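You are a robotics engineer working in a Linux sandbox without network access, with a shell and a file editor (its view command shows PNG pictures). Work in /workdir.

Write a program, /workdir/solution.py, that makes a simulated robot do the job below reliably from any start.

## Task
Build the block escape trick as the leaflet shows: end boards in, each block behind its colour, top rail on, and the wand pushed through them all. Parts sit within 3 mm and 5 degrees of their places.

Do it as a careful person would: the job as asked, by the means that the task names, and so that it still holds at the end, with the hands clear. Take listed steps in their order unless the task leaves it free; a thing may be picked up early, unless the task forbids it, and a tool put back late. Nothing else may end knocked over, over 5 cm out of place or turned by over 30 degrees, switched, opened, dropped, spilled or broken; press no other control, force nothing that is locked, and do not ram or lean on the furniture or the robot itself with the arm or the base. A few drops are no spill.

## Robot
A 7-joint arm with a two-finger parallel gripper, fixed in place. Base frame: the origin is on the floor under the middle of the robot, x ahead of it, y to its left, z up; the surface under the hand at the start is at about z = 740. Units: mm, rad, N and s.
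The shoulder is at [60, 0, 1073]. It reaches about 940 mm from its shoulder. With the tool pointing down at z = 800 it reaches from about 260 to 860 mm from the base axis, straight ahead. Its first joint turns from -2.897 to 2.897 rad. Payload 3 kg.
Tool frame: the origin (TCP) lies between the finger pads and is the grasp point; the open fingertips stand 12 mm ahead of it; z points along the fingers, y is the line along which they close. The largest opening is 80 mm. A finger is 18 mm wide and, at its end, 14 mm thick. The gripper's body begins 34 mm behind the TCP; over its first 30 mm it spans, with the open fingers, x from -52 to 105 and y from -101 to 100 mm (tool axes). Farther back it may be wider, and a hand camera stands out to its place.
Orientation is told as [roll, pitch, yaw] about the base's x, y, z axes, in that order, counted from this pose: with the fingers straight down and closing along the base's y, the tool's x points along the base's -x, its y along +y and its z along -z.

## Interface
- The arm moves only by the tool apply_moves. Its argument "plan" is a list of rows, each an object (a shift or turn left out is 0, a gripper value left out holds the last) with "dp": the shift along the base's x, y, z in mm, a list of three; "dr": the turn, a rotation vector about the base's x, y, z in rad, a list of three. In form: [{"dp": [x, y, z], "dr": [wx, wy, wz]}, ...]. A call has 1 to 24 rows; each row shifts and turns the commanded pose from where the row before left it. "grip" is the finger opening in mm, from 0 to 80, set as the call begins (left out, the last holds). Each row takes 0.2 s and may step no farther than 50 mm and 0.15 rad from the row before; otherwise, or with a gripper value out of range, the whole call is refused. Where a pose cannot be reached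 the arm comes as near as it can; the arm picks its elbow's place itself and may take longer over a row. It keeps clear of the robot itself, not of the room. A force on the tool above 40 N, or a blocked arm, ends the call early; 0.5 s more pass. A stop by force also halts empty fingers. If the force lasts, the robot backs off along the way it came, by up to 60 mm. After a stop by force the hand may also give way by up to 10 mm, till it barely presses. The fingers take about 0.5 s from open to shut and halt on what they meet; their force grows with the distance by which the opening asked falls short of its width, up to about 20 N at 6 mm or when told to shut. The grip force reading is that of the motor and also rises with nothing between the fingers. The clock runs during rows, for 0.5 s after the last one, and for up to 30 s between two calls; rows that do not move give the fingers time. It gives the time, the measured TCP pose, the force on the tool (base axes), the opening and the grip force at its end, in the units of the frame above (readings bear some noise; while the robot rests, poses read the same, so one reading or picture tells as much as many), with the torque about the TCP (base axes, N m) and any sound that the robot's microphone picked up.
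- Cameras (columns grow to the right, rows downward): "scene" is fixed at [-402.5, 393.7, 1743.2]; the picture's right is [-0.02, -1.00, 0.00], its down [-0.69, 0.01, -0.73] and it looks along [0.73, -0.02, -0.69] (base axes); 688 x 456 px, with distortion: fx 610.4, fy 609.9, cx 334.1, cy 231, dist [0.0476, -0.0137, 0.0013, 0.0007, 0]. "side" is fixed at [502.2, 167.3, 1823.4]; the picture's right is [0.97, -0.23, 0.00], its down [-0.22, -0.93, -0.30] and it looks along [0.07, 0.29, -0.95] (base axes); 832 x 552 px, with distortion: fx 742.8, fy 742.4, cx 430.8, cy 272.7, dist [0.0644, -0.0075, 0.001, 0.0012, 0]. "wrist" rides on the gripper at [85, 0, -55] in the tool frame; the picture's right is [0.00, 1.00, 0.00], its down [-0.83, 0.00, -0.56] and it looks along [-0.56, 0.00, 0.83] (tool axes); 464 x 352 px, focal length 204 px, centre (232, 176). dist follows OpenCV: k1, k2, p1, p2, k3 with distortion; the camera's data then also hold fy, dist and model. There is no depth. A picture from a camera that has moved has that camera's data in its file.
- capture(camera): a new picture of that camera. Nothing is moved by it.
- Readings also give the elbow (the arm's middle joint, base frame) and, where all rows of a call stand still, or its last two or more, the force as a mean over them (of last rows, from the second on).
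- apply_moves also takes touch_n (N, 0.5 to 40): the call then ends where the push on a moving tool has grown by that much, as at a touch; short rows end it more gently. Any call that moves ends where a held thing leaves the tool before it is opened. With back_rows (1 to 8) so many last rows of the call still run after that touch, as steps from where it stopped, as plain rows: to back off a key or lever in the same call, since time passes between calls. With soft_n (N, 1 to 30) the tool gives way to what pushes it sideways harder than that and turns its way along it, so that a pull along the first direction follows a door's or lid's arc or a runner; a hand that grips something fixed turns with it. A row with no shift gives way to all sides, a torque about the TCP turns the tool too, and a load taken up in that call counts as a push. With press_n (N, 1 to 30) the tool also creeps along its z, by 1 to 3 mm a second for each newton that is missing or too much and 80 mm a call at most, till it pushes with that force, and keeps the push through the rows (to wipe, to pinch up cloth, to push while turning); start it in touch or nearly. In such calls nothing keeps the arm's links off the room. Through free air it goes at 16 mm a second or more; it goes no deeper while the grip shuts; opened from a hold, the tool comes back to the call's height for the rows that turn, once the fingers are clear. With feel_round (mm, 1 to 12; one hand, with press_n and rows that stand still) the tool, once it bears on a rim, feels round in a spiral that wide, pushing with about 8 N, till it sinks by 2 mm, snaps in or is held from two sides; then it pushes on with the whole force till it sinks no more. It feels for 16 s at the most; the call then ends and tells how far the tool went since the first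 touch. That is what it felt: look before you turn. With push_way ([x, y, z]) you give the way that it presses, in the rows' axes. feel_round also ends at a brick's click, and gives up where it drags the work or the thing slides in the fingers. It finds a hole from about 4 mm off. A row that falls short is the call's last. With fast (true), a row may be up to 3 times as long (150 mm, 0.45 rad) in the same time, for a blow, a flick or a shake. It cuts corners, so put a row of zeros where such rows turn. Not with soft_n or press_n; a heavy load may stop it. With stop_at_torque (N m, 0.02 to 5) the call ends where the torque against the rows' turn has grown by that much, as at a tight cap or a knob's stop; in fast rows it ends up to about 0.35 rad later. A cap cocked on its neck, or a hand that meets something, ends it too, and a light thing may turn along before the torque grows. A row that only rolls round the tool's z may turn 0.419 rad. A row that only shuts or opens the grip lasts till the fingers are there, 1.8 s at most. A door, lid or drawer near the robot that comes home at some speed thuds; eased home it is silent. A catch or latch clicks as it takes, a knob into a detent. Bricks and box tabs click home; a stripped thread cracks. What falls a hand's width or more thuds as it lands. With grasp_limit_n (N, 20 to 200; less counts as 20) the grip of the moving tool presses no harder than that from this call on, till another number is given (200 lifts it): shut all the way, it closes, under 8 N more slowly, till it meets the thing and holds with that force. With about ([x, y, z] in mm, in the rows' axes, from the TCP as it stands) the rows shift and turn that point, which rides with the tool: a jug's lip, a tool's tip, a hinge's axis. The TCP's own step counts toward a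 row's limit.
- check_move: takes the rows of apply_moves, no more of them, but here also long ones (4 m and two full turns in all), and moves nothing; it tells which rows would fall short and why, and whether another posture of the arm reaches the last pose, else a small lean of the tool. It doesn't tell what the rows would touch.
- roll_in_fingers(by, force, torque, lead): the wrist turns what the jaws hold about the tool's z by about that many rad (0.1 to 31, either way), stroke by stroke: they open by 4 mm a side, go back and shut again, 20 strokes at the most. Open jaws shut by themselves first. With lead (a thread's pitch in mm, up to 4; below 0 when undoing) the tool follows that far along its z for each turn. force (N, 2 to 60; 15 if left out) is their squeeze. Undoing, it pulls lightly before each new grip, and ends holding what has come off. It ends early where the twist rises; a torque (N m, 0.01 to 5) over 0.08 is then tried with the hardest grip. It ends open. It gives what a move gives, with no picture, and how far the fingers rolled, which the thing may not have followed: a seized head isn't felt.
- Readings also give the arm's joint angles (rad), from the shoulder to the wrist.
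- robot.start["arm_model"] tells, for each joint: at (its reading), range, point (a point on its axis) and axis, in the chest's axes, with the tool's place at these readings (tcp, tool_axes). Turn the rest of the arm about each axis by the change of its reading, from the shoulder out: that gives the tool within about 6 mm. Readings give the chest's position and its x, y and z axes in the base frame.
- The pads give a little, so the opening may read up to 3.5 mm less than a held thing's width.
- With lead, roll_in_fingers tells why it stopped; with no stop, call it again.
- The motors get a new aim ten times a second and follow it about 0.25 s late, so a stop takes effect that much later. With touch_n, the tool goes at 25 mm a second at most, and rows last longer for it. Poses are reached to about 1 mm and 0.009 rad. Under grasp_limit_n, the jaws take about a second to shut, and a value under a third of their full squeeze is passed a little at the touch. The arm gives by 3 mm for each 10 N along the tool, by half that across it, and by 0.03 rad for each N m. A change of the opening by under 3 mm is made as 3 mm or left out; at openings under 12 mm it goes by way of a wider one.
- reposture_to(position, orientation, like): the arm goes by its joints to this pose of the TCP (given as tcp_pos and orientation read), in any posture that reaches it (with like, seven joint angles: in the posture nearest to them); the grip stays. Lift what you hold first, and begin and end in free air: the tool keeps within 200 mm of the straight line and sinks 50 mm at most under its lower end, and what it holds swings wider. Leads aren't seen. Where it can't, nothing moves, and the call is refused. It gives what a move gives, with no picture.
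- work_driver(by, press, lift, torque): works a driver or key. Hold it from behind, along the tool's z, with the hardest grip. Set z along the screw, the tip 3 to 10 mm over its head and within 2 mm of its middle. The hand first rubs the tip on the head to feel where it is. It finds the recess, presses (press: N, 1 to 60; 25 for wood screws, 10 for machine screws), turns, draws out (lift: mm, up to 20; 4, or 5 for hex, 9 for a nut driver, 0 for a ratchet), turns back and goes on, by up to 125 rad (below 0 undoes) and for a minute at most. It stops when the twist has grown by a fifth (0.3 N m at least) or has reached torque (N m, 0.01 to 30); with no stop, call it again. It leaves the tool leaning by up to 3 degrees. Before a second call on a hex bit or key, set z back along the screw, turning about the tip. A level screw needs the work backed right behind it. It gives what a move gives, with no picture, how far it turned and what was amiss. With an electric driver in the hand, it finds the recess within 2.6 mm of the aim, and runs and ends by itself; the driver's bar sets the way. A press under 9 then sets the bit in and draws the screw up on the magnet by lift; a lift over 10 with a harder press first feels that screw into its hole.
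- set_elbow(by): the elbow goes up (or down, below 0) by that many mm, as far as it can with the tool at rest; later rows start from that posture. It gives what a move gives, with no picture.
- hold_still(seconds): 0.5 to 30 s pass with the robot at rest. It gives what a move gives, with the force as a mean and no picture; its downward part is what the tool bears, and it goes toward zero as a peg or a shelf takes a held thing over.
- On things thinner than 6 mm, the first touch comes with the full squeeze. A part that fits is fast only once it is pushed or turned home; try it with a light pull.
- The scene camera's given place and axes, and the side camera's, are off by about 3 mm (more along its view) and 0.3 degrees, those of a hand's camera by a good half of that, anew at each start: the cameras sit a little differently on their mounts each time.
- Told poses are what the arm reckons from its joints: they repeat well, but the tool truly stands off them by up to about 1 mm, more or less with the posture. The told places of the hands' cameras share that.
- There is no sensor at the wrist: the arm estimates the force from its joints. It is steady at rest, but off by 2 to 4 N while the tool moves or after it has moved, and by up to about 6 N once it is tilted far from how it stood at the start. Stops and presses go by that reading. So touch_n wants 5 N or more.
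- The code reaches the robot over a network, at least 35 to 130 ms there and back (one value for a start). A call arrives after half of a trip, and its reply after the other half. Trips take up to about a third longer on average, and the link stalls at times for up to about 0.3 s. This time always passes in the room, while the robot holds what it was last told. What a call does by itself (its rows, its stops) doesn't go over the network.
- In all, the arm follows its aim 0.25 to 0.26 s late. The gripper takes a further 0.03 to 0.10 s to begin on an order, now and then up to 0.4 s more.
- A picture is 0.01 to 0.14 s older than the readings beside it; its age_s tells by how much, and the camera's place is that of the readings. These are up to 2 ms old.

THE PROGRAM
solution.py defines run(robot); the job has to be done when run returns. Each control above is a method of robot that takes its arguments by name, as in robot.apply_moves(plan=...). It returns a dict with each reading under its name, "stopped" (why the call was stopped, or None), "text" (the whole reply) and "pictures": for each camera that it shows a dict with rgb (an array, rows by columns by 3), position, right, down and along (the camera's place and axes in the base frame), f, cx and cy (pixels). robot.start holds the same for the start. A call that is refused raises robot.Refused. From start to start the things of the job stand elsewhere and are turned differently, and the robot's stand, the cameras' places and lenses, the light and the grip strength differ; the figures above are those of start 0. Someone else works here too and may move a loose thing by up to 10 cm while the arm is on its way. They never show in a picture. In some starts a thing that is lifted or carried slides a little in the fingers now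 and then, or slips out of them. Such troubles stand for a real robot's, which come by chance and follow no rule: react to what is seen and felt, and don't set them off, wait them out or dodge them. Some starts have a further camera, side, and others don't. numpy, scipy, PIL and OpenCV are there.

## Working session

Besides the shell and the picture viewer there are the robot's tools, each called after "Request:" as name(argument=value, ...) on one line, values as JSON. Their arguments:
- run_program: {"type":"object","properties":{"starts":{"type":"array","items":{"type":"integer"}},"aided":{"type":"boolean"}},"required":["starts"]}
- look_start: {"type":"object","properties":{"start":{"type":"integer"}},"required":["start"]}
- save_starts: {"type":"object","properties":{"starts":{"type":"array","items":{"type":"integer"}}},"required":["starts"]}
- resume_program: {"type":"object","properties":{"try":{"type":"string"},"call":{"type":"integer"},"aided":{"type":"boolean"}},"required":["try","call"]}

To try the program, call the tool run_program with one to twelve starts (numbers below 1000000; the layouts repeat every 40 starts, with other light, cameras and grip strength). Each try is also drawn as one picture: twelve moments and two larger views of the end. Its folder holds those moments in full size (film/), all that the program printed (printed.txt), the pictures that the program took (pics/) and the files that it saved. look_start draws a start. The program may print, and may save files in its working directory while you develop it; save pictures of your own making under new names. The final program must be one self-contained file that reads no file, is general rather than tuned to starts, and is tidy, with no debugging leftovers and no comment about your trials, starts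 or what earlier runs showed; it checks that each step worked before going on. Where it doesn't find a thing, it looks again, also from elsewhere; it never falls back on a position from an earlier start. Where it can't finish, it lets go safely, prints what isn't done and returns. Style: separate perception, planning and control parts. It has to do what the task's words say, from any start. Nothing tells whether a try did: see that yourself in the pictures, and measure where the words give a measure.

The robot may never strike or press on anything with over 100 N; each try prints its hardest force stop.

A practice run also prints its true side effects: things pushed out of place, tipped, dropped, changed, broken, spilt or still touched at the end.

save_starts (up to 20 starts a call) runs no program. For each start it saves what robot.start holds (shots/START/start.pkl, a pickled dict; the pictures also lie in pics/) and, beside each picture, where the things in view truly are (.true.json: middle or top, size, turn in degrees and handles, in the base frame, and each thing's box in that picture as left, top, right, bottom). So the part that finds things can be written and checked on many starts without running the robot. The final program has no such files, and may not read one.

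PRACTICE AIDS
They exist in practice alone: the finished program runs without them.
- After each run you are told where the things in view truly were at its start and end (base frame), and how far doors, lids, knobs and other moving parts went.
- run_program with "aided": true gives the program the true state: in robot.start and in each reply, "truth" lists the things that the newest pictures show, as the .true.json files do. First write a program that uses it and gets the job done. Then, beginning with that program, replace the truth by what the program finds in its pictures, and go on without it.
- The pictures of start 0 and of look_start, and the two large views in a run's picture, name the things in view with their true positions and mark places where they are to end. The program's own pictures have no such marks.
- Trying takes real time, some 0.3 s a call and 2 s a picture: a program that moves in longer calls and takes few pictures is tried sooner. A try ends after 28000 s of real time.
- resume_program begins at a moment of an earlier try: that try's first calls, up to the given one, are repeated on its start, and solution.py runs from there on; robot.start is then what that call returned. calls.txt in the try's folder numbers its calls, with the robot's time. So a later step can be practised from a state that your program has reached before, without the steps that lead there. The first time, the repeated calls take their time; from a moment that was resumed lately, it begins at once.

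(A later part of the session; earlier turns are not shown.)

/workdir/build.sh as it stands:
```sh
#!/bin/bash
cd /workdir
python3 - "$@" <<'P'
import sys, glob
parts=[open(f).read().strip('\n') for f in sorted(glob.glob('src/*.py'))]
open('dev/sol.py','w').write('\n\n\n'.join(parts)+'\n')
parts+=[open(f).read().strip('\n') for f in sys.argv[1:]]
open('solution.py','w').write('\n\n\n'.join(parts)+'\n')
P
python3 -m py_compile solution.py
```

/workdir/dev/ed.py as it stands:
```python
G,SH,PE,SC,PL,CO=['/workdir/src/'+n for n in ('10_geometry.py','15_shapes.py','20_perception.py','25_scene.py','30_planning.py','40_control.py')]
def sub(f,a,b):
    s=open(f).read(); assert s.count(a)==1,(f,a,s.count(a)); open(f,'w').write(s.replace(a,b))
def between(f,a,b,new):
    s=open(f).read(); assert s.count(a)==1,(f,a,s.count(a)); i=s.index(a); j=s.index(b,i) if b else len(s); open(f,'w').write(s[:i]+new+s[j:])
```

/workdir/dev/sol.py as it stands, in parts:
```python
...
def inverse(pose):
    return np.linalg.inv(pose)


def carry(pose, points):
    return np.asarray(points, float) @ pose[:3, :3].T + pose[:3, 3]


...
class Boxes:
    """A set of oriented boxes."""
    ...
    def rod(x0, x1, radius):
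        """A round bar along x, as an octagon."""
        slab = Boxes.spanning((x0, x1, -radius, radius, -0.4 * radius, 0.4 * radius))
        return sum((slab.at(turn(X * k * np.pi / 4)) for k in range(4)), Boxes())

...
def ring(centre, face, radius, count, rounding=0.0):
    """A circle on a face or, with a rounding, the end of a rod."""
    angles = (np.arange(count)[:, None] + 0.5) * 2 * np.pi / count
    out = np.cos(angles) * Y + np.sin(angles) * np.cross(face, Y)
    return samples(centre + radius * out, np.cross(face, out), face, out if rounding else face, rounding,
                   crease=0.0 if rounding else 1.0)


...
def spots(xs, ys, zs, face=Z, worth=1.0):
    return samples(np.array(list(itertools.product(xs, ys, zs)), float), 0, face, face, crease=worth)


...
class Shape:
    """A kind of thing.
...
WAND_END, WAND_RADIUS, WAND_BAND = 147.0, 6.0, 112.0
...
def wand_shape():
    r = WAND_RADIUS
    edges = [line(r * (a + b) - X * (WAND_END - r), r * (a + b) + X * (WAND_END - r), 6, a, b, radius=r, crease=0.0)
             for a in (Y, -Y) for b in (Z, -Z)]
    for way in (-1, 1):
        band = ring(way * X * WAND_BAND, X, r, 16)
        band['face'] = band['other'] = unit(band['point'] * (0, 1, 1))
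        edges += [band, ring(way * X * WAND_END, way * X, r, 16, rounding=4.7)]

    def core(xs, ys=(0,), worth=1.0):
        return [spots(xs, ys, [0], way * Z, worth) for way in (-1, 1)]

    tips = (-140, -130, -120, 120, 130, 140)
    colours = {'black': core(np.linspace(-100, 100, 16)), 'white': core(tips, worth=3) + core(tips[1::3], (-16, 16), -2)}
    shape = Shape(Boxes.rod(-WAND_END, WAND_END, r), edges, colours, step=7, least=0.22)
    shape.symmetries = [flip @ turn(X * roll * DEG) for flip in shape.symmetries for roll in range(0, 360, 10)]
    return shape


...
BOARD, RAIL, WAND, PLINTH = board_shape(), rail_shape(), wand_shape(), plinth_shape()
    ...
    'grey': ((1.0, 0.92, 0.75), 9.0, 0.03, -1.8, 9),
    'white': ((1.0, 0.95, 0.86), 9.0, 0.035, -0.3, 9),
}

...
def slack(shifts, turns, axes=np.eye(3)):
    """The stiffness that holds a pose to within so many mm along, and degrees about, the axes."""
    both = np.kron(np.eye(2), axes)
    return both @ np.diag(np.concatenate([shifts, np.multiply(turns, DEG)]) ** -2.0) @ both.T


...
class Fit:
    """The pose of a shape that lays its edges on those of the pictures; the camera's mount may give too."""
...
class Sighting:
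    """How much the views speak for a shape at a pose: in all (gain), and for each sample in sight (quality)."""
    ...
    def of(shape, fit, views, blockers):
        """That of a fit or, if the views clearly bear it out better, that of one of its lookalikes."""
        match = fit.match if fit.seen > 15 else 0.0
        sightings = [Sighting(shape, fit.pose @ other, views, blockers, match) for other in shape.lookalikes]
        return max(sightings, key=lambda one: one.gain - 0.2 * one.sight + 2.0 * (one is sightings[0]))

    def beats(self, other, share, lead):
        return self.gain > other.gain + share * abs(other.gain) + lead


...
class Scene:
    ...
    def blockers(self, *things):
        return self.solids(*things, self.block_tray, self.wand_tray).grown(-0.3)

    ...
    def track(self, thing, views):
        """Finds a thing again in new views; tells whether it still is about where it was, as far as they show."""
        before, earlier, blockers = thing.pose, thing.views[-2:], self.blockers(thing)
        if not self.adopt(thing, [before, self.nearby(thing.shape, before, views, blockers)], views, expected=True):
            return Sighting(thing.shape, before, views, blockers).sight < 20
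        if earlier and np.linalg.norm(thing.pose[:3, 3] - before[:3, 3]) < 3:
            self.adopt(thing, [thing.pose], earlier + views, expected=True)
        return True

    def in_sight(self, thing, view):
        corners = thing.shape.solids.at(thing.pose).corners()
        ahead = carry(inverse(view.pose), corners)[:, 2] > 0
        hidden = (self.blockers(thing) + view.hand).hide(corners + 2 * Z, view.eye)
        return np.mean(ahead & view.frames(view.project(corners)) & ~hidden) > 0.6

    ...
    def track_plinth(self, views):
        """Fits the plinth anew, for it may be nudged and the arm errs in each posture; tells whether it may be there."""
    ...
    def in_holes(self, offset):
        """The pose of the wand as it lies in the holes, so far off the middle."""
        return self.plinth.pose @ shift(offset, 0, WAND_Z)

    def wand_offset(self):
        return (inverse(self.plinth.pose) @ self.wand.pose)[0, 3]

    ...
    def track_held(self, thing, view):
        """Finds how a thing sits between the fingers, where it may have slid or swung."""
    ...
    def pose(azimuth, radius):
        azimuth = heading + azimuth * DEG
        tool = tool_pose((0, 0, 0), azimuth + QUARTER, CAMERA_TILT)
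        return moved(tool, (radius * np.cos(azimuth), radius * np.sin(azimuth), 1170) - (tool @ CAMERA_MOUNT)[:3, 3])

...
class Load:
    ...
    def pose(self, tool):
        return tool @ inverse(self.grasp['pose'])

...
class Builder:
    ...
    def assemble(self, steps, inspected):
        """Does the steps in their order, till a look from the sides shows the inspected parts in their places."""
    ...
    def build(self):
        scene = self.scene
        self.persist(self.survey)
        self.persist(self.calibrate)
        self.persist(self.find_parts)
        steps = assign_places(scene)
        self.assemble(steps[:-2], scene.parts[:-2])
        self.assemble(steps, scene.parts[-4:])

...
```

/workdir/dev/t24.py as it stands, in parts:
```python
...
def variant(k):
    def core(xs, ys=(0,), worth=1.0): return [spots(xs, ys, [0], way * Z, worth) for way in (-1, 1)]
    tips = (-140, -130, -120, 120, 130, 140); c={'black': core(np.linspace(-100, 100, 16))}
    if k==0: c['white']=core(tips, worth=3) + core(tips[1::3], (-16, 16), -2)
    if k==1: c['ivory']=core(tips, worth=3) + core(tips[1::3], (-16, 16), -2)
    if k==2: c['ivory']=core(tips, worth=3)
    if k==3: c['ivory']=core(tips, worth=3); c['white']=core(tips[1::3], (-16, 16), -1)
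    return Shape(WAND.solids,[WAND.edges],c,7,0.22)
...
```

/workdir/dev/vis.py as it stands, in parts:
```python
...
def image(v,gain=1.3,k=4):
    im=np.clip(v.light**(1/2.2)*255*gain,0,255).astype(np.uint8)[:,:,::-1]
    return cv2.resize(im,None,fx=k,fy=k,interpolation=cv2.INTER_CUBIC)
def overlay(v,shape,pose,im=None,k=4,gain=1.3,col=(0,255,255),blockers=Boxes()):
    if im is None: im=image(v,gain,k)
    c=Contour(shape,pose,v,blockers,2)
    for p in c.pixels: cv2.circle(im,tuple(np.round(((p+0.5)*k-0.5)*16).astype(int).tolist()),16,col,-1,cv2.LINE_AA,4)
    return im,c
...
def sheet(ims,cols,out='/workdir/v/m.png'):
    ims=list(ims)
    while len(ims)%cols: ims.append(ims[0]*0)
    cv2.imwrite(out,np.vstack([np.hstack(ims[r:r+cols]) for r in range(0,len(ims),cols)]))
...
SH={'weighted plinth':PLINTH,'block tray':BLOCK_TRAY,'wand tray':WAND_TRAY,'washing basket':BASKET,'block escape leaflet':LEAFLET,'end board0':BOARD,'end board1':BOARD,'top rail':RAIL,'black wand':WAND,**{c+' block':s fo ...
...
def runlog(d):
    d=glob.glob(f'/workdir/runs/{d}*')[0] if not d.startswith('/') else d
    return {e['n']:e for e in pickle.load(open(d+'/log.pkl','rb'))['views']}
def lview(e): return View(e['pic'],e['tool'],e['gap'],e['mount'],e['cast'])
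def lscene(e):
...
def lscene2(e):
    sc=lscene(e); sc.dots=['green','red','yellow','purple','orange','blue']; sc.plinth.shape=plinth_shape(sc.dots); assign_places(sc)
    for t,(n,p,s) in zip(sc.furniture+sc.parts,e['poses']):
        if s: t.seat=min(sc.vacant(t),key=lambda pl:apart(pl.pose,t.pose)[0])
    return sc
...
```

```bash
cd /workdir/dev && cat > t25.py <<'E'
from vis import *
err=[]
for d in sorted(glob.glob('/workdir/runs/01[45]_*/log.pkl')):
    run=d.split('/')[-2]; L=runlog(run); out=''
    for n,e in L.items():
        if not e['poses'][-1][2] or e['load']: continue
        sc=lscene2(e); o=sc.wand_offset()
        if abs(o)>30: continue
        v=lview(e); b=sc.blockers(sc.wand)
        if Sighting(WAND,sc.in_holes(o),[v],b).sight<15: continue
        T={t['name']:t for t in e['truth']}
        if 'black wand' not in T or 'weighted plinth' not in T: continue
        ax=sc.plinth.pose[:3,0]; to=(np.array(T['black wand']['centre'])-T['weighted plinth']['centre'])@ax
        sc.track_plinth([v]); b=sc.blockers(sc.wand); r=[]
        for q in (-3,0,3):
            f=Fit(WAND,sc.in_holes(to+q),[v],slack((10,0.5,0.3),(0.01,0.1,0.1),sc.plinth.pose[:3,:3]),b,blur=3)
            r.append((inverse(sc.plinth.pose)@f.pose)[0,3]-to)
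        eye=carry(inverse(sc.plinth.pose),v.eye)
        print(run[4:],n,'true %.1f'%to,np.round(r,1),'m%.2f sp%.2f'%(f.match,np.linalg.norm(f.spread[:2])),eye.round())
E
python3 t25.py
```

```text
start14 64 true -21.1 [0.4 0.4 0.5] m0.75 sp0.95 [-272.  -19.  133.]
start14 65 true -8.0 [-1.4  0.1  1.7] m0.90 sp7.33 [-258.  -19.  133.]
start14 66 true -6.0 [-1.1  0.1  4.2] m0.84 sp7.54 [-257.  -19.  134.]
start22 63 true -4.1 [0.1 0.1 0.1] m0.86 sp0.58 [177. -51. 269.]
start23 49 true 15.6 [1.5 1.5 1.5] m0.75 sp0.77 [245.   3. 153.]
start23 50 true 15.6 [-3.9  1.4  2.1] m0.38 sp3.09 [ 76.   2. 153.]
start106 60 true -2.2 [-3.3  0.7  0.7] m0.96 sp0.66 [204. -85. 121.]
start106 61 true -2.2 [0.1 0.1 5.2] m0.65 sp0.63 [-195.   67.  140.]
start106 62 true -2.2 [-1.9  1.   2.2] m0.93 sp7.22 [236.  28. 176.]
start106 63 true -2.2 [-4.4 -7.8  0.7] m0.62 sp0.77 [109. 125. 176.]
start106 64 true -2.2 [-0.3 -0.1  2.3] m0.95 sp1.96 [-234.   -0.  156.]
start106 65 true 0.6 [-1. -1. -1.] m0.93 sp0.56 [-194.   67.  141.]
start106 66 true 0.6 [-4.6 -0.2 -0.1] m0.97 sp0.65 [206. -85. 122.]
start106 67 true 0.7 [-0.1 -0.1 -0.1] m0.87 sp0.73 [ 105. -122.  177.]
start106 68 true 0.7 [-2.4  0.3  1.3] m0.92 sp7.21 [235. -31. 176.]
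start106 69 true 0.7 [-3.8 -0.1 -0.1] m0.97 sp0.66 [206. -85. 122.]
start106 70 true 0.7 [-1. -1. -1.] m0.93 sp0.53 [-192.   66.  141.]
start106 71 true 0.7 [-1.4  0.5  1.7] m0.86 sp7.04 [237.  28. 176.]
start106 72 true 0.7 [-2.5 -2.5 -2.4] m0.65 sp0.77 [110. 126. 177.]
start106 73 true 0.7 [-1.1 -1.1 -1.1] m0.93 sp0.53 [-192.   67.  141.]
start106 74 true 0.7 [-4. -0. -0.] m0.95 sp0.66 [206. -85. 122.]
start115 47 true 18.0 [0.4 0.5 0.5] m0.83 sp0.75 [248. -13. 153.]
start115 48 true 0.3 [-3.1 -0.   2.9] m0.60 sp10.01 [121. -98. 120.]
start115 49 true 0.3 [-0.2 -0.2 -0.2] m0.86 sp0.64 [-203.   80.  120.]
start117 55 true -2.0 [0.8 1.  1.1] m0.90 sp2.38 [249.   2. 139.]
start80 61 true 0.0 [-1.9 -1.9 -1.9] m0.90 sp0.60 [190. -92. 120.]
start80 62 true 0.0 [-2.4 -0.1 -0.1] m0.85 sp0.75 [-208.   85.  120.]
start80 63 true 0.0 [-1.  -0.8 -0.3] m0.86 sp2.58 [-255.    3.  137.]
start80 64 true 1.4 [-4.  -0.6  3. ] m0.69 sp0.91 [-208.   85.  121.]
start80 65 true 1.4 [-2. -2. -2.] m0.91 sp0.59 [190. -92. 121.]
start89 54 true -2.1 [0.5 0.5 0.5] m0.91 sp0.75 [206. -84. 124.]
start89 55 true -2.1 [0.  0.  0.1] m0.85 sp0.65 [-205.   85.  124.]
start89 57 true -0.7 [0.6 0.6 0.6] m0.92 sp0.66 [207. -83. 124.]
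start89 58 true -0.7 [-1.2 -1.2  5. ] m0.72 sp0.81 [-206.   85.  124.]
start91 62 true 0.0 [-1.1 -1.1  5. ] m0.81 sp0.82 [-205.   85.  123.]
start91 63 true 0.0 [-3.2 -3.2 -0.2] m0.95 sp0.76 [210. -84. 124.]
```

```bash
cd /workdir/dev && python3 - <<'E'
from ed import *
sub(SH,"ring(way * X * WAND_END, way * X, r, 16, rounding=4.7)","ring(way * X * WAND_END, way * X, r, 32, rounding=4.7)")
between(SH,"    def core(xs, ys=(0,), worth=1.0):","    shape = Shape(Boxes.rod(-WAND_END","""    def core(xs, ys=(0,), worth=1.0):
        return [spots(end * np.array(xs), ys, [0], way * Z, worth) for way in (-1, 1) for end in (-1, 1)]

    colours = {'black': core(np.linspace(7, 105, 8), worth=1.5), 'white': core([130], (-16, 16), -1.5),
               'ivory': core(np.linspace(116, 144, 8), worth=1.5) + core((151, 154), worth=-1.5)}
""")
sub(PE,"    'white': ((1.0, 0.95, 0.86), 9.0, 0.035, -0.3, 9),\n","    'ivory': ((1.0, 0.88, 0.68), 9.0, 0.04, -1.5, 9),\n    'white': ((1.0, 0.95, 0.86), 9.0, 0.035, -0.3, 9),\n")
sub(SC,"""    def in_sight(self, thing, view):""",'''    def track_in_holes(self, views):
        """Finds how far the wand is in the holes; tells whether it may be in them."""
        blockers, offset = self.blockers(self.wand), self.wand_offset()
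        stiffness = slack((2, 0.7, 0.7), (0.01, 0.2, 0.2), self.plinth.pose[:3, :3])
        slid = max(map(self.in_holes, offset + np.arange(-150, 151, 2)), key=lambda p: Sighting(WAND, p, views, blockers).gain)
        firm, slid = (Sighting.of(WAND, Fit(WAND, start, views, stiffness, blockers), views, blockers)
                      for start in (self.in_holes(offset), slid))
        best = slid if slid.quality > WAND.least and slid.beats(firm, 0.1, 3) else firm
        self.wand.pose = best.pose
        return best.sight < 45 or best.quality > 0.1

    def in_sight(self, thing, view):''')
sub(SC,'''        before, earlier, blockers = thing.pose, thing.views[-2:], self.blockers(thing)
''','''        if thing is self.wand and thing.seat:
            return self.track_in_holes(views)
        before, earlier, blockers = thing.pose, thing.views[-2:], self.blockers(thing)
''')
E
cd .. && ./build.sh dev/hook.py && cd dev && cat > t25.py <<'E'
from vis import *
import time
err=[]
for d in sorted(glob.glob(f'/workdir/runs/{sys.argv[1]}*/log.pkl')):
    run=d.split('/')[-2]; L=runlog(run); out=''
    for n,e in L.items():
        if not e['poses'][-1][2] or e['load']: continue
        sc=lscene2(e); o=sc.wand_offset()
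        v=lview(e); b=sc.blockers(sc.wand)
        if Sighting(WAND,sc.in_holes(o),[v],b).sight<15: continue
        T={t['name']:t for t in e['truth']}
        if 'black wand' not in T or 'weighted plinth' not in T: continue
        ax=sc.plinth.pose[:3,0]; to=(np.array(T['black wand']['centre'])-T['weighted plinth']['centre'])@ax
        sc.track_plinth([v]); r=[]; t0=time.time()
        for q in (0,-3,3,-8,8,30):
            sc.wand.pose=sc.in_holes(to+q); ok=sc.track_in_holes([v]); r.append(sc.wand_offset()-to if ok else np.nan)
            if q==0: s=Sighting(WAND,sc.wand.pose,[v],sc.blockers(sc.wand))
        eye=carry(inverse(sc.plinth.pose),v.eye)
        print(run[9:],n,'%.0f'%to,' '.join('%.1f'%x for x in r),'g%.0f/%.0f'%(s.gain,s.sight),'(%.0f %.0f)'%tuple(eye[:2]),flush=True)
print((time.time()-t0)/6)
E
python3 t25.py '01[45]' | paste - - | column -t -s$'\t'
```

```text
bash: column: command not found
```

```bash
cd /workdir/dev && python3 t25.py '01[45]' | paste - -
```

```text
14 59 -185 0.0 -3.0 3.0 -8.0 8.1 30.2 g15/83 (-265 -62)	14 60 -185 -0.1 -2.0 4.2 -8.4 8.0 -0.1 g56/113 (-299 -28)
14 61 -158 0.7 0.7 0.8 -7.8 9.2 10.8 g57/98 (-272 -24)	14 62 -125 0.9 -2.0 0.9 -8.1 0.9 0.9 g42/112 (-269 -22)
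14 63 -100 -0.0 -0.6 0.6 -0.0 -0.0 -0.0 g35/98 (-330 -44)	14 64 -21 0.2 -0.7 1.1 0.2 0.2 0.2 g25/55 (-272 -19)
14 65 -8 -0.0 -2.5 -0.8 -1.1 -1.1 -1.1 g22/45 (-258 -19)	14 66 -6 -0.1 -2.4 -0.9 -1.6 -1.6 -1.6 g20/43 (-257 -19)
14 69 0 -0.0 -2.7 -1.0 -1.7 -1.7 -1.7 g3/17 (-23 137)	22 57 -160 4.3 6.2 5.1 5.9 6.4 5.9 g44/119 (-104 0)
22 58 -160 5.6 5.6 5.5 5.6 5.7 5.6 g46/91 (-238 1)	22 59 -84 4.1 4.1 4.1 4.1 4.3 4.1 g38/87 (-165 2)
22 63 -4 0.1 0.1 0.2 0.2 0.2 0.2 g10/26 (177 -51)	23 45 181 -0.0 -3.0 3.0 -8.0 8.0 30.0 g29/66 (236 -44)
23 46 181 -0.9 -0.9 1.6 -0.9 8.4 33.2 g52/141 (316 0)	23 47 144 1.6 1.5 1.6 1.6 1.6 1.6 g67/123 (319 1)
23 48 86 0.3 -0.2 0.9 0.3 0.3 0.3 g38/89 (310 -20)	23 49 16 1.2 1.8 1.8 1.6 1.6 1.6 g21/54 (245 3)
23 50 16 3.9 3.0 3.0 3.9 3.9 3.9 g8/26 (76 2)	45 48 93 -0.3 -1.1 0.4 -2.4 1.7 -0.3 g25/77 (66 -1)
45 49 93 -0.1 -0.2 -0.0 -0.1 -0.1 -0.1 g40/90 (175 -2)	106 57 151 -0.1 -3.1 2.9 -8.1 7.9 29.9 g40/68 (259 19)
106 58 151 2.6 3.2 3.2 3.0 4.0 3.0 g65/127 (376 26)	106 59 84 0.3 -0.3 0.8 0.3 0.3 0.3 g34/90 (317 12)
106 60 -2 0.7 0.8 0.9 0.9 6.7 0.9 g19/35 (204 -85)	106 61 -2 0.1 0.1 0.2 0.1 0.1 0.1 g16/38 (-195 67)
106 62 -2 0.2 1.1 2.5 1.8 1.8 1.8 g17/43 (236 28)	106 63 -2 0.6 -4.4 0.9 -7.9 7.9 nan g2/23 (109 125)
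106 64 -2 -0.0 -2.1 -0.8 -0.0 -0.0 -0.0 g16/38 (-234 -0)	106 65 1 -1.0 -1.1 -1.0 -1.1 -1.1 -1.1 g16/38 (-194 67)
106 66 1 -0.2 -0.1 0.0 -0.2 -0.2 -0.2 g20/38 (206 -85)	106 67 1 -0.1 -0.4 2.4 2.2 2.2 2.2 g10/24 (105 -122)
106 68 1 -0.0 0.8 2.2 1.5 1.5 1.5 g19/45 (235 -31)	106 69 1 -0.1 -0.1 0.1 -0.1 -0.1 -0.1 g21/38 (206 -85)
106 70 1 -1.0 -1.1 -1.0 -1.1 -1.1 -1.1 g14/38 (-192 66)	106 71 1 0.0 0.8 2.2 1.5 1.5 1.5 g19/45 (237 28)
106 72 1 -2.1 -2.5 1.9 -10.6 10.1 nan g-8/23 (110 126)	106 73 1 -1.1 -1.2 -1.1 -9.0 -1.2 -1.2 g14/35 (-192 67)
106 74 1 -0.1 -0.0 0.1 -0.1 -0.1 -0.1 g20/38 (206 -85)	115 42 179 -12.1 -12.6 -12.6 -9.6 -12.1 -12.1 g50/117 (81 -63)
115 43 179 -11.1 -9.5 -9.5 -9.2 -11.1 -11.1 g62/131 (139 -47)	115 44 160 -2.9 -3.8 -2.0 -5.2 -4.1 -4.1 g58/124 (129 -44)
115 45 130 -2.0 -2.1 -2.0 -2.0 -2.0 -2.0 g59/112 (313 -49)	115 46 82 -0.6 -1.2 -0.1 -1.0 -1.0 -1.0 g42/87 (304 -46)
115 47 18 0.4 -0.2 0.9 0.4 0.4 0.4 g22/55 (248 -13)	115 48 0 2.0 1.0 1.0 2.0 2.0 2.0 g20/43 (121 -98)
115 49 0 -0.3 -0.5 -0.1 -0.3 -0.3 -0.3 g18/38 (-203 80)	117 53 91 0.5 0.5 0.5 0.5 0.5 0.5 g31/95 (234 2)
117 54 91 0.5 -0.4 1.3 0.5 2.8 0.5 g30/93 (341 2)	117 55 -2 0.4 1.0 2.1 1.5 1.5 1.5 g17/33 (249 2)
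80 56 151 0.1 0.2 0.2 0.1 0.1 0.1 g58/95 (265 47)	80 57 151 2.5 3.0 3.0 3.2 3.9 3.2 g61/127 (377 28)
80 58 151 2.5 2.7 2.7 2.6 9.2 2.6 g66/127 (366 16)	80 59 85 0.2 -0.4 0.8 0.2 0.2 0.2 g42/90 (318 13)
80 61 0 -1.8 -1.9 0.7 -1.8 6.8 -1.8 g21/35 (190 -92)	80 62 0 -0.1 -2.3 -2.1 -4.2 -0.1 -0.1 g19/38 (-208 85)
80 63 0 -0.4 -2.2 -1.1 -1.6 -1.6 -1.6 g17/38 (-255 3)	80 64 1 -0.5 -3.8 -0.6 -5.5 -0.7 -0.7 g17/33 (-208 85)
80 65 1 -2.0 -2.1 0.2 -2.0 -2.0 -2.0 g23/38 (190 -92)	89 52 95 0.2 0.2 0.2 0.2 0.2 0.2 g31/97 (238 0)
89 53 95 0.2 -0.7 1.1 0.2 2.6 0.2 g26/95 (348 1)	89 54 -2 0.5 0.2 0.7 0.6 0.6 0.6 g22/33 (206 -84)
89 55 -2 0.1 -0.1 0.3 -7.7 0.1 0.1 g24/38 (-205 85)	89 57 -1 0.5 0.3 0.7 0.7 0.7 0.7 g24/39 (207 -83)
89 58 -1 -1.1 -1.3 -1.2 -1.3 -1.3 -1.3 g24/38 (-206 85)	91 60 111 -0.8 -1.6 0.0 -2.9 3.9 -0.3 g45/91 (79 -1)
91 61 111 -0.7 -0.9 -0.6 -0.7 -0.7 -0.7 g50/87 (173 2)	91 62 0 -1.0 -1.2 -1.1 -1.1 -1.1 -1.1 g25/38 (-205 85)
91 63 0 -0.3 -0.2 -0.0 -0.3 -0.3 -0.3 g25/38 (210 -84)	0.14616616566975912
```

```bash
cd /workdir/dev && python3 - <<'E'
from ed import *
sub(SC,"        if thing is self.wand and thing.seat:\n","        if thing is self.wand and thing.seat and abs(self.wand_offset()) < 40:\n")
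sub(SC,'"""Finds how far the wand is in the holes; tells whether it may be in them."""','"""Finds how far the wand is in, where little more than its tips may show; tells whether it may be there."""')
sub(SC,"np.arange(-150, 151, 2)","np.arange(-100, 101, 2)")
sub(CO,"        self.assemble(steps, scene.parts[-4:])","        self.assemble(steps, scene.parts[-2:])")
E
cd .. && ./build.sh dev/hook.py; tail -22 runs/015_start108/hook.txt | cut -c1-200 | sed 's/  */ /g'; cd dev; python3 top.py 28 14 35; python3 plantest.py 28 14 35 23 | grep -A9 -E "^  wand"|grep wand
```

```text
[310s c194 p44] held wand True [-20.2 1.1 -3.1] [-1. -3.9 -0.4] q47/0.59 err [18.4 10.1 -4. ] 1.8 tilt41
[310s c194 p44] plinth True [-0. 0. 0.] [ 0. -0. -0.] q0.00 err [ 0.2 -0. -0.6] -0.1
[310s c194 p44] SETBACK in deliver : there is nowhere to set the wand down 
[318s c195 p44] SETBACK in deliver : there is nowhere to set the wand down 
[318s c195 p44] SETBACK in deliver : there is nowhere to set the wand down 
[318s c195 p44] SETBACK in deliver : there is nowhere to set the wand down 
[318s c195 p44] SETBACK in deliver : there is nowhere to set the wand down 
[318s c195 p44] SETBACK in deliver : there is nowhere to set the wand down 
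[318s c195 p44] SETBACK in deliver : there is nowhere to set the wand down 
[318s c195 p44] SETBACK in deliver : there is nowhere to set the wand down 
[318s c195 p44] SETBACK in deliver : there is nowhere to set the wand down 
[318s c195 p44] SETBACK in deliver : there is nowhere to set the wand down 
[318s c195 p44] SETBACK in deliver : there is nowhere to set the wand down 
[318s c195 p44] SETBACK in deliver : there is nowhere to set the wand down 
[318s c195 p44] SETBACK in deliver : there is nowhere to set the wand down 
[318s c195 p44] SETBACK in deliver : there is nowhere to set the wand down 
[318s c195 p44] SETBACK in deliver : there is nowhere to set the wand down 
[318s c195 p44] SETBACK in deliver : there is nowhere to set the wand down 
[318s c195 p44] SETBACK in deliver : there is nowhere to set the wand down 
[318s c195 p44] SETBACK in deliver : there is nowhere to set the wand down 
[355s c199 p44] VERDICT n 11 worst 295.5 black wand yaw 1 wand [-293.3 12.4 -34. ]
[355s c199 p44] cpu 105
  wand           w12 gap26 at[-5.  1.  4.] pick r659 tw106 p0 ro10 place r334 tw18 p0 ro30 -183 paths 18 20 t=0.7
     wand stroke gap26 at[-30.  -1.   4.] r301 tw19 p-0 ro10 to -146 path 3
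     wand stroke gap26 at[-60.  -1.   4.] r307 tw19 p-0 ro10 to -117 path 1
     wand stroke gap26 at[-130.   -1.    4.] r269 tw22 p-0 ro20 to -47 path 5
     wand stroke gap26 at[-146.   -1.    7.] r320 tw18 p-0 ro5 to 0 path 3
  wand           w12 gap26 at[5. 1. 4.] pick r746 tw-58 p-0 ro-10 place r341 tw22 p-0 ro30 -183 paths 15 20 t=0.8
     wand stroke gap26 at[-30.  -1.   4.] r309 tw24 p-0 ro10 to -146 path 3
     wand stroke gap26 at[-115.   -1.    4.] r265 tw28 p-0 ro20 to -59 path 5
     wand stroke gap26 at[-146.   -1.    7.] r316 tw23 p-0 ro5 to 0 path 3
  wand           w12 gap26 at[5. 1. 4.] pick r702 tw-62 p-0 ro-10 place r301 tw-34 p-0 ro-30 183 paths 16 32 t=0.6
     wand stroke gap26 at[30. -1.  4.] r273 tw-38 p0 ro-20 to 146 path 2
     wand stroke gap26 at[90. -1.  4.] r255 tw-41 p0 ro-20 to 88 path 2
     wand stroke gap26 at[139.  -3.   7.] r263 tw-40 p0 ro-20 to 18 path 2
     wand stroke gap26 at[146.  -1.   7.] r313 tw-32 p0 ro-5 to 0 path 3
  wand           w12 gap26 at[5. 1. 4.] pick r729 tw-74 p-0 ro-10 place r373 tw-2 p-0 ro-30 183 paths 15 25 t=1.0
     wand stroke gap26 at[60. -1.  4.] r308 tw-2 p0 ro-10 to 110 path 5
     wand stroke gap26 at[142.   0.   7.] r300 tw-2 p10 ro0 to 22 path 3
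     wand stroke gap26 at[146.   0.   8.] r383 tw-2 p0 ro0 to 0 path 2
```

View /workdir/v/m.png

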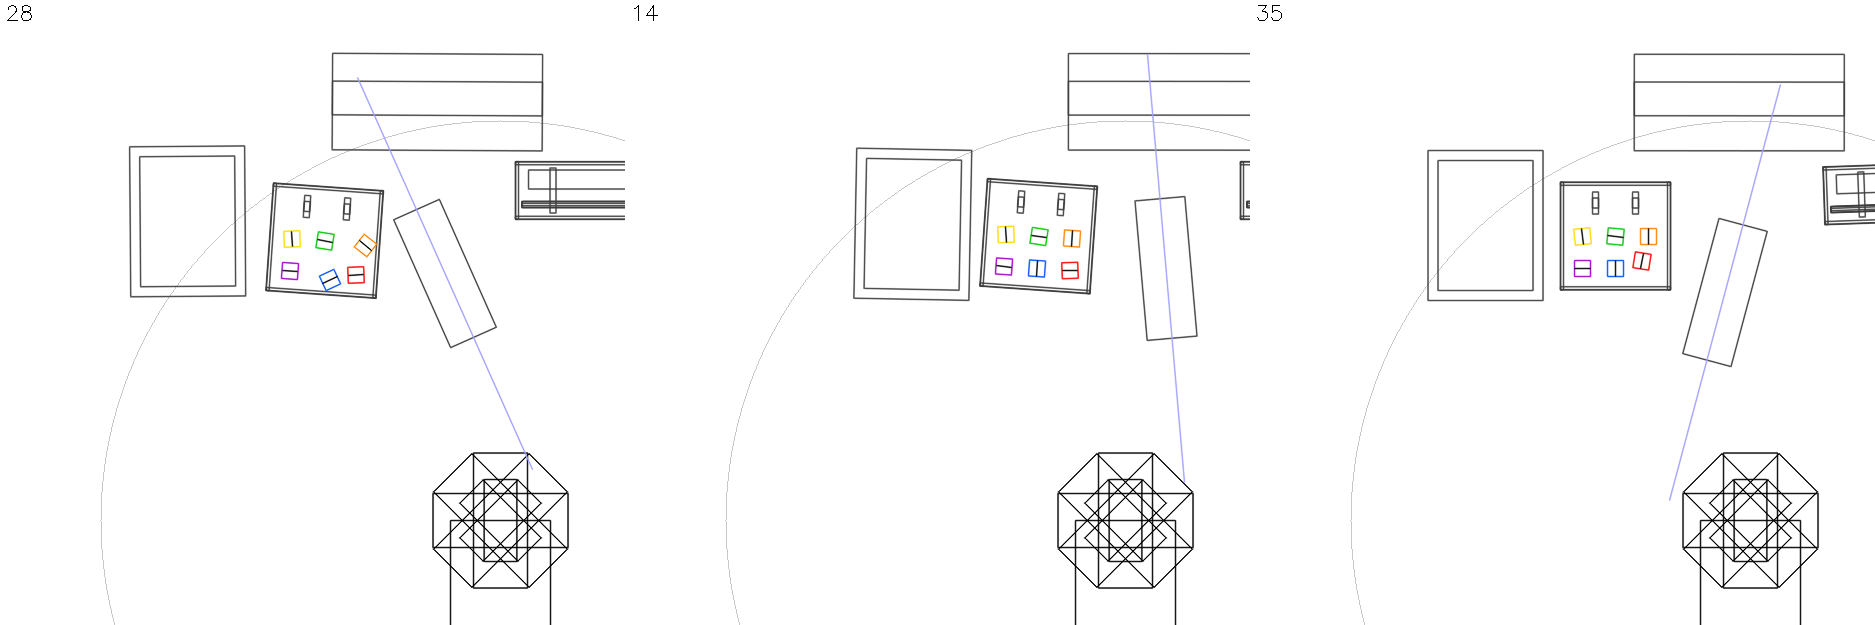

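```bash
cd /workdir; tail -30 runs/015_start108/hook.txt | head -10 | cut -c1-220 | sed 's/  */ /g'; grep -h "held wand" runs/01[45]*/hook.txt | cut -c1-150| sed 's/  */ /g'; grep -h "SEIZE wand" runs/01[45]*/hook.txt | head -3; cd dev; python3 -c "
from vis import *
L=runlog('015_start108'); e=L[44]; v=lview(e); sc=lscene(e); im=image(v,1.0,2); im2=im.copy(); overlay(v,WAND,sc.wand.pose,im2,2); sc.track_held(sc.wand,v); overlay(v,WAND,sc.wand.pose,im2,2,col=(0,0,255)); sheet([im,im2],2,'/workdir/v/n.png')"
```

```text
[279s c175 p40] SEIZE top rail w38 gap52 at [50. 0. 6.5] r696 tw-78 p-1 ro0 read 37.6 off [0.8 0. 0.5] [ 0. -0.4 0. ]
[285s c179 p41] held top rail True [-0.3 0.1 0.4] [-0.1 -0.1 0.3] q38/0.52 err [ 0.5 -0.6 -0.5] -0.2
[285s c179 p41] plinth True [ 0.9 -0. 0. ] [0. 0. 0.] q0.20 err [0.9 0.1 0.2] -0.0
[290s c182 p41] INSERT r456 tw12 p-0 ro0 mouth [-0. 0.2 0.8] [0. 0.1 0.1] -> [-0. 0.2 0.8] [0. 0.1 0.1] n0 end [ 0.1 0. -0.1] [ 0.2 -0.2 -0.1] None [-2.4, 1.0, 5.8]
[293s c185 p42] plinth True [-0.7 0.2 -0.8] [ 0. -0. -0.] q0.40 err [ 0.2 -0. -0.6] -0.1
[293s c185 p42] track top rail True [ 0.8 -0.1 -0.5] [ 0. -0.1 0. ] q79/0.52 err [ 1.1 0.1 -1.4] -0.1 SEAT [ 0.8 -0.1 -0.5] [ 0. -0.1 0. ]
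[298s c187 p43] track wand True [-1. -0.6 -0.4] [-0. 0.1 -0.1] q53/0.39 err [ 0.1 -0.3 -1.3] 0.1 
[303s c190 p43] SEIZE wand w12 gap26 at [-30. -0.7 3.9] r669 tw-71 p-0 ro-10 read 10.5 off [0.8 0. 1. ] [0. 0.1 0. ]
[310s c194 p44] held wand True [-20.2 1.1 -3.1] [-1. -3.9 -0.4] q47/0.59 err [18.4 10.1 -4. ] 1.8 tilt41
[310s c194 p44] plinth True [-0. 0. 0.] [ 0. -0. -0.] q0.00 err [ 0.2 -0. -0.6] -0.1
[418s c243 p58] held wand True [-0. 0.2 0.5] [ 0. -0.2 0. ] q40/0.55 err [-0.3 -0.5 -0.4] 0.1 tilt45
[415s c250 p55] held wand True [ 0.1 0.1 -0.3] [-0.1 -0.2 0.2] q27/0.44 err [ 1.6 -1.4 -0.1] 0.4 tilt18
[426s c259 p56] held wand True [-0. 0.2 -0. ] [ 0.1 -0. -0.1] q26/0.43 err [ 1.7 -1.7 -0.4] 0.3 tilt18
[325s c195 p44] held wand True [ 0. -0. 0.2] [-0. 0.2 -0.1] q28/0.38 err [ 0.4 -0.2 -1. ] 0.3 tilt5
[328s c207 p47] held wand True [ 0.1 -0. -0.2] [-0. -0.3 0.1] q35/0.41 err [-0.1 0.8 -0.5] -0.0 tilt9
[368s c218 p56] held wand True [-0.2 0.2 0.2] [-0.2 1.7 -0. ] q32/0.30 err [ 1. 0.6 -0.8] 0.0 tilt8
[310s c194 p44] held wand True [-20.2 1.1 -3.1] [-1. -3.9 -0.4] q47/0.59 err [18.4 10.1 -4. ] 1.8 tilt41
[295s c178 p41] held wand True [ 6.1 1. -5.9] [0.4 4.2 0.8] q23/0.19 err [-6.7 -2.1 -5.4] 2.2 tilt21
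[366s c228 p52] held wand True [ 0.3 -0. -0.1] [-0. -0.1 0. ] q24/0.25 err [ 0.3 -0.8 -0. ] 0.2 tilt13
[424s c242 p55] held wand True [-0.3 0.4 -0.3] [ 0. -0. 0.1] q35/0.43 err [ 0.2 0.6 -0.5] -0.1 tilt8
[435s c234 p51] held wand True [-0. 0. -0.1] [-0. 0.2 -0.2] q24/0.27 err [ 1. -0.1 -0.8] -0.5 tilt9
[421s c241 p58] held wand True [-17. -0.1 -3. ] [ 0.6 -2.1 -0.2] q41/0.38 err [ 13.2 -10.5 -1.5] 0.0
[422s c243 p59] held wand True [-0. -0.2 0.2] [ 0. -0.1 -0.1] q41/0.38 err [ 13.1 -10.4 -1.3] -0.5
[411s c239 p57] SEIZE wand w12 gap26 at [-5.  -0.7  3.9] r746 tw-59 p0 ro-10 read 10.7 off [0.9 0.  2.2] [0.  0.5 0. ]
[436s c256 p60] SEIZE wand w12 gap26 at [-30.   -0.7   3.9] r291 tw25 p0 ro10 read 10.4 off [0.4 0.  1.6] [-0.   0.4 -0. ]
[447s c265 p61] SEIZE wand w12 gap26 at [-30.   -0.7   3.9] r316 tw23 p0 ro10 read 10.4 off [ 0.3 -0.  -0.1] [-0.   0.3 -0. ]
```

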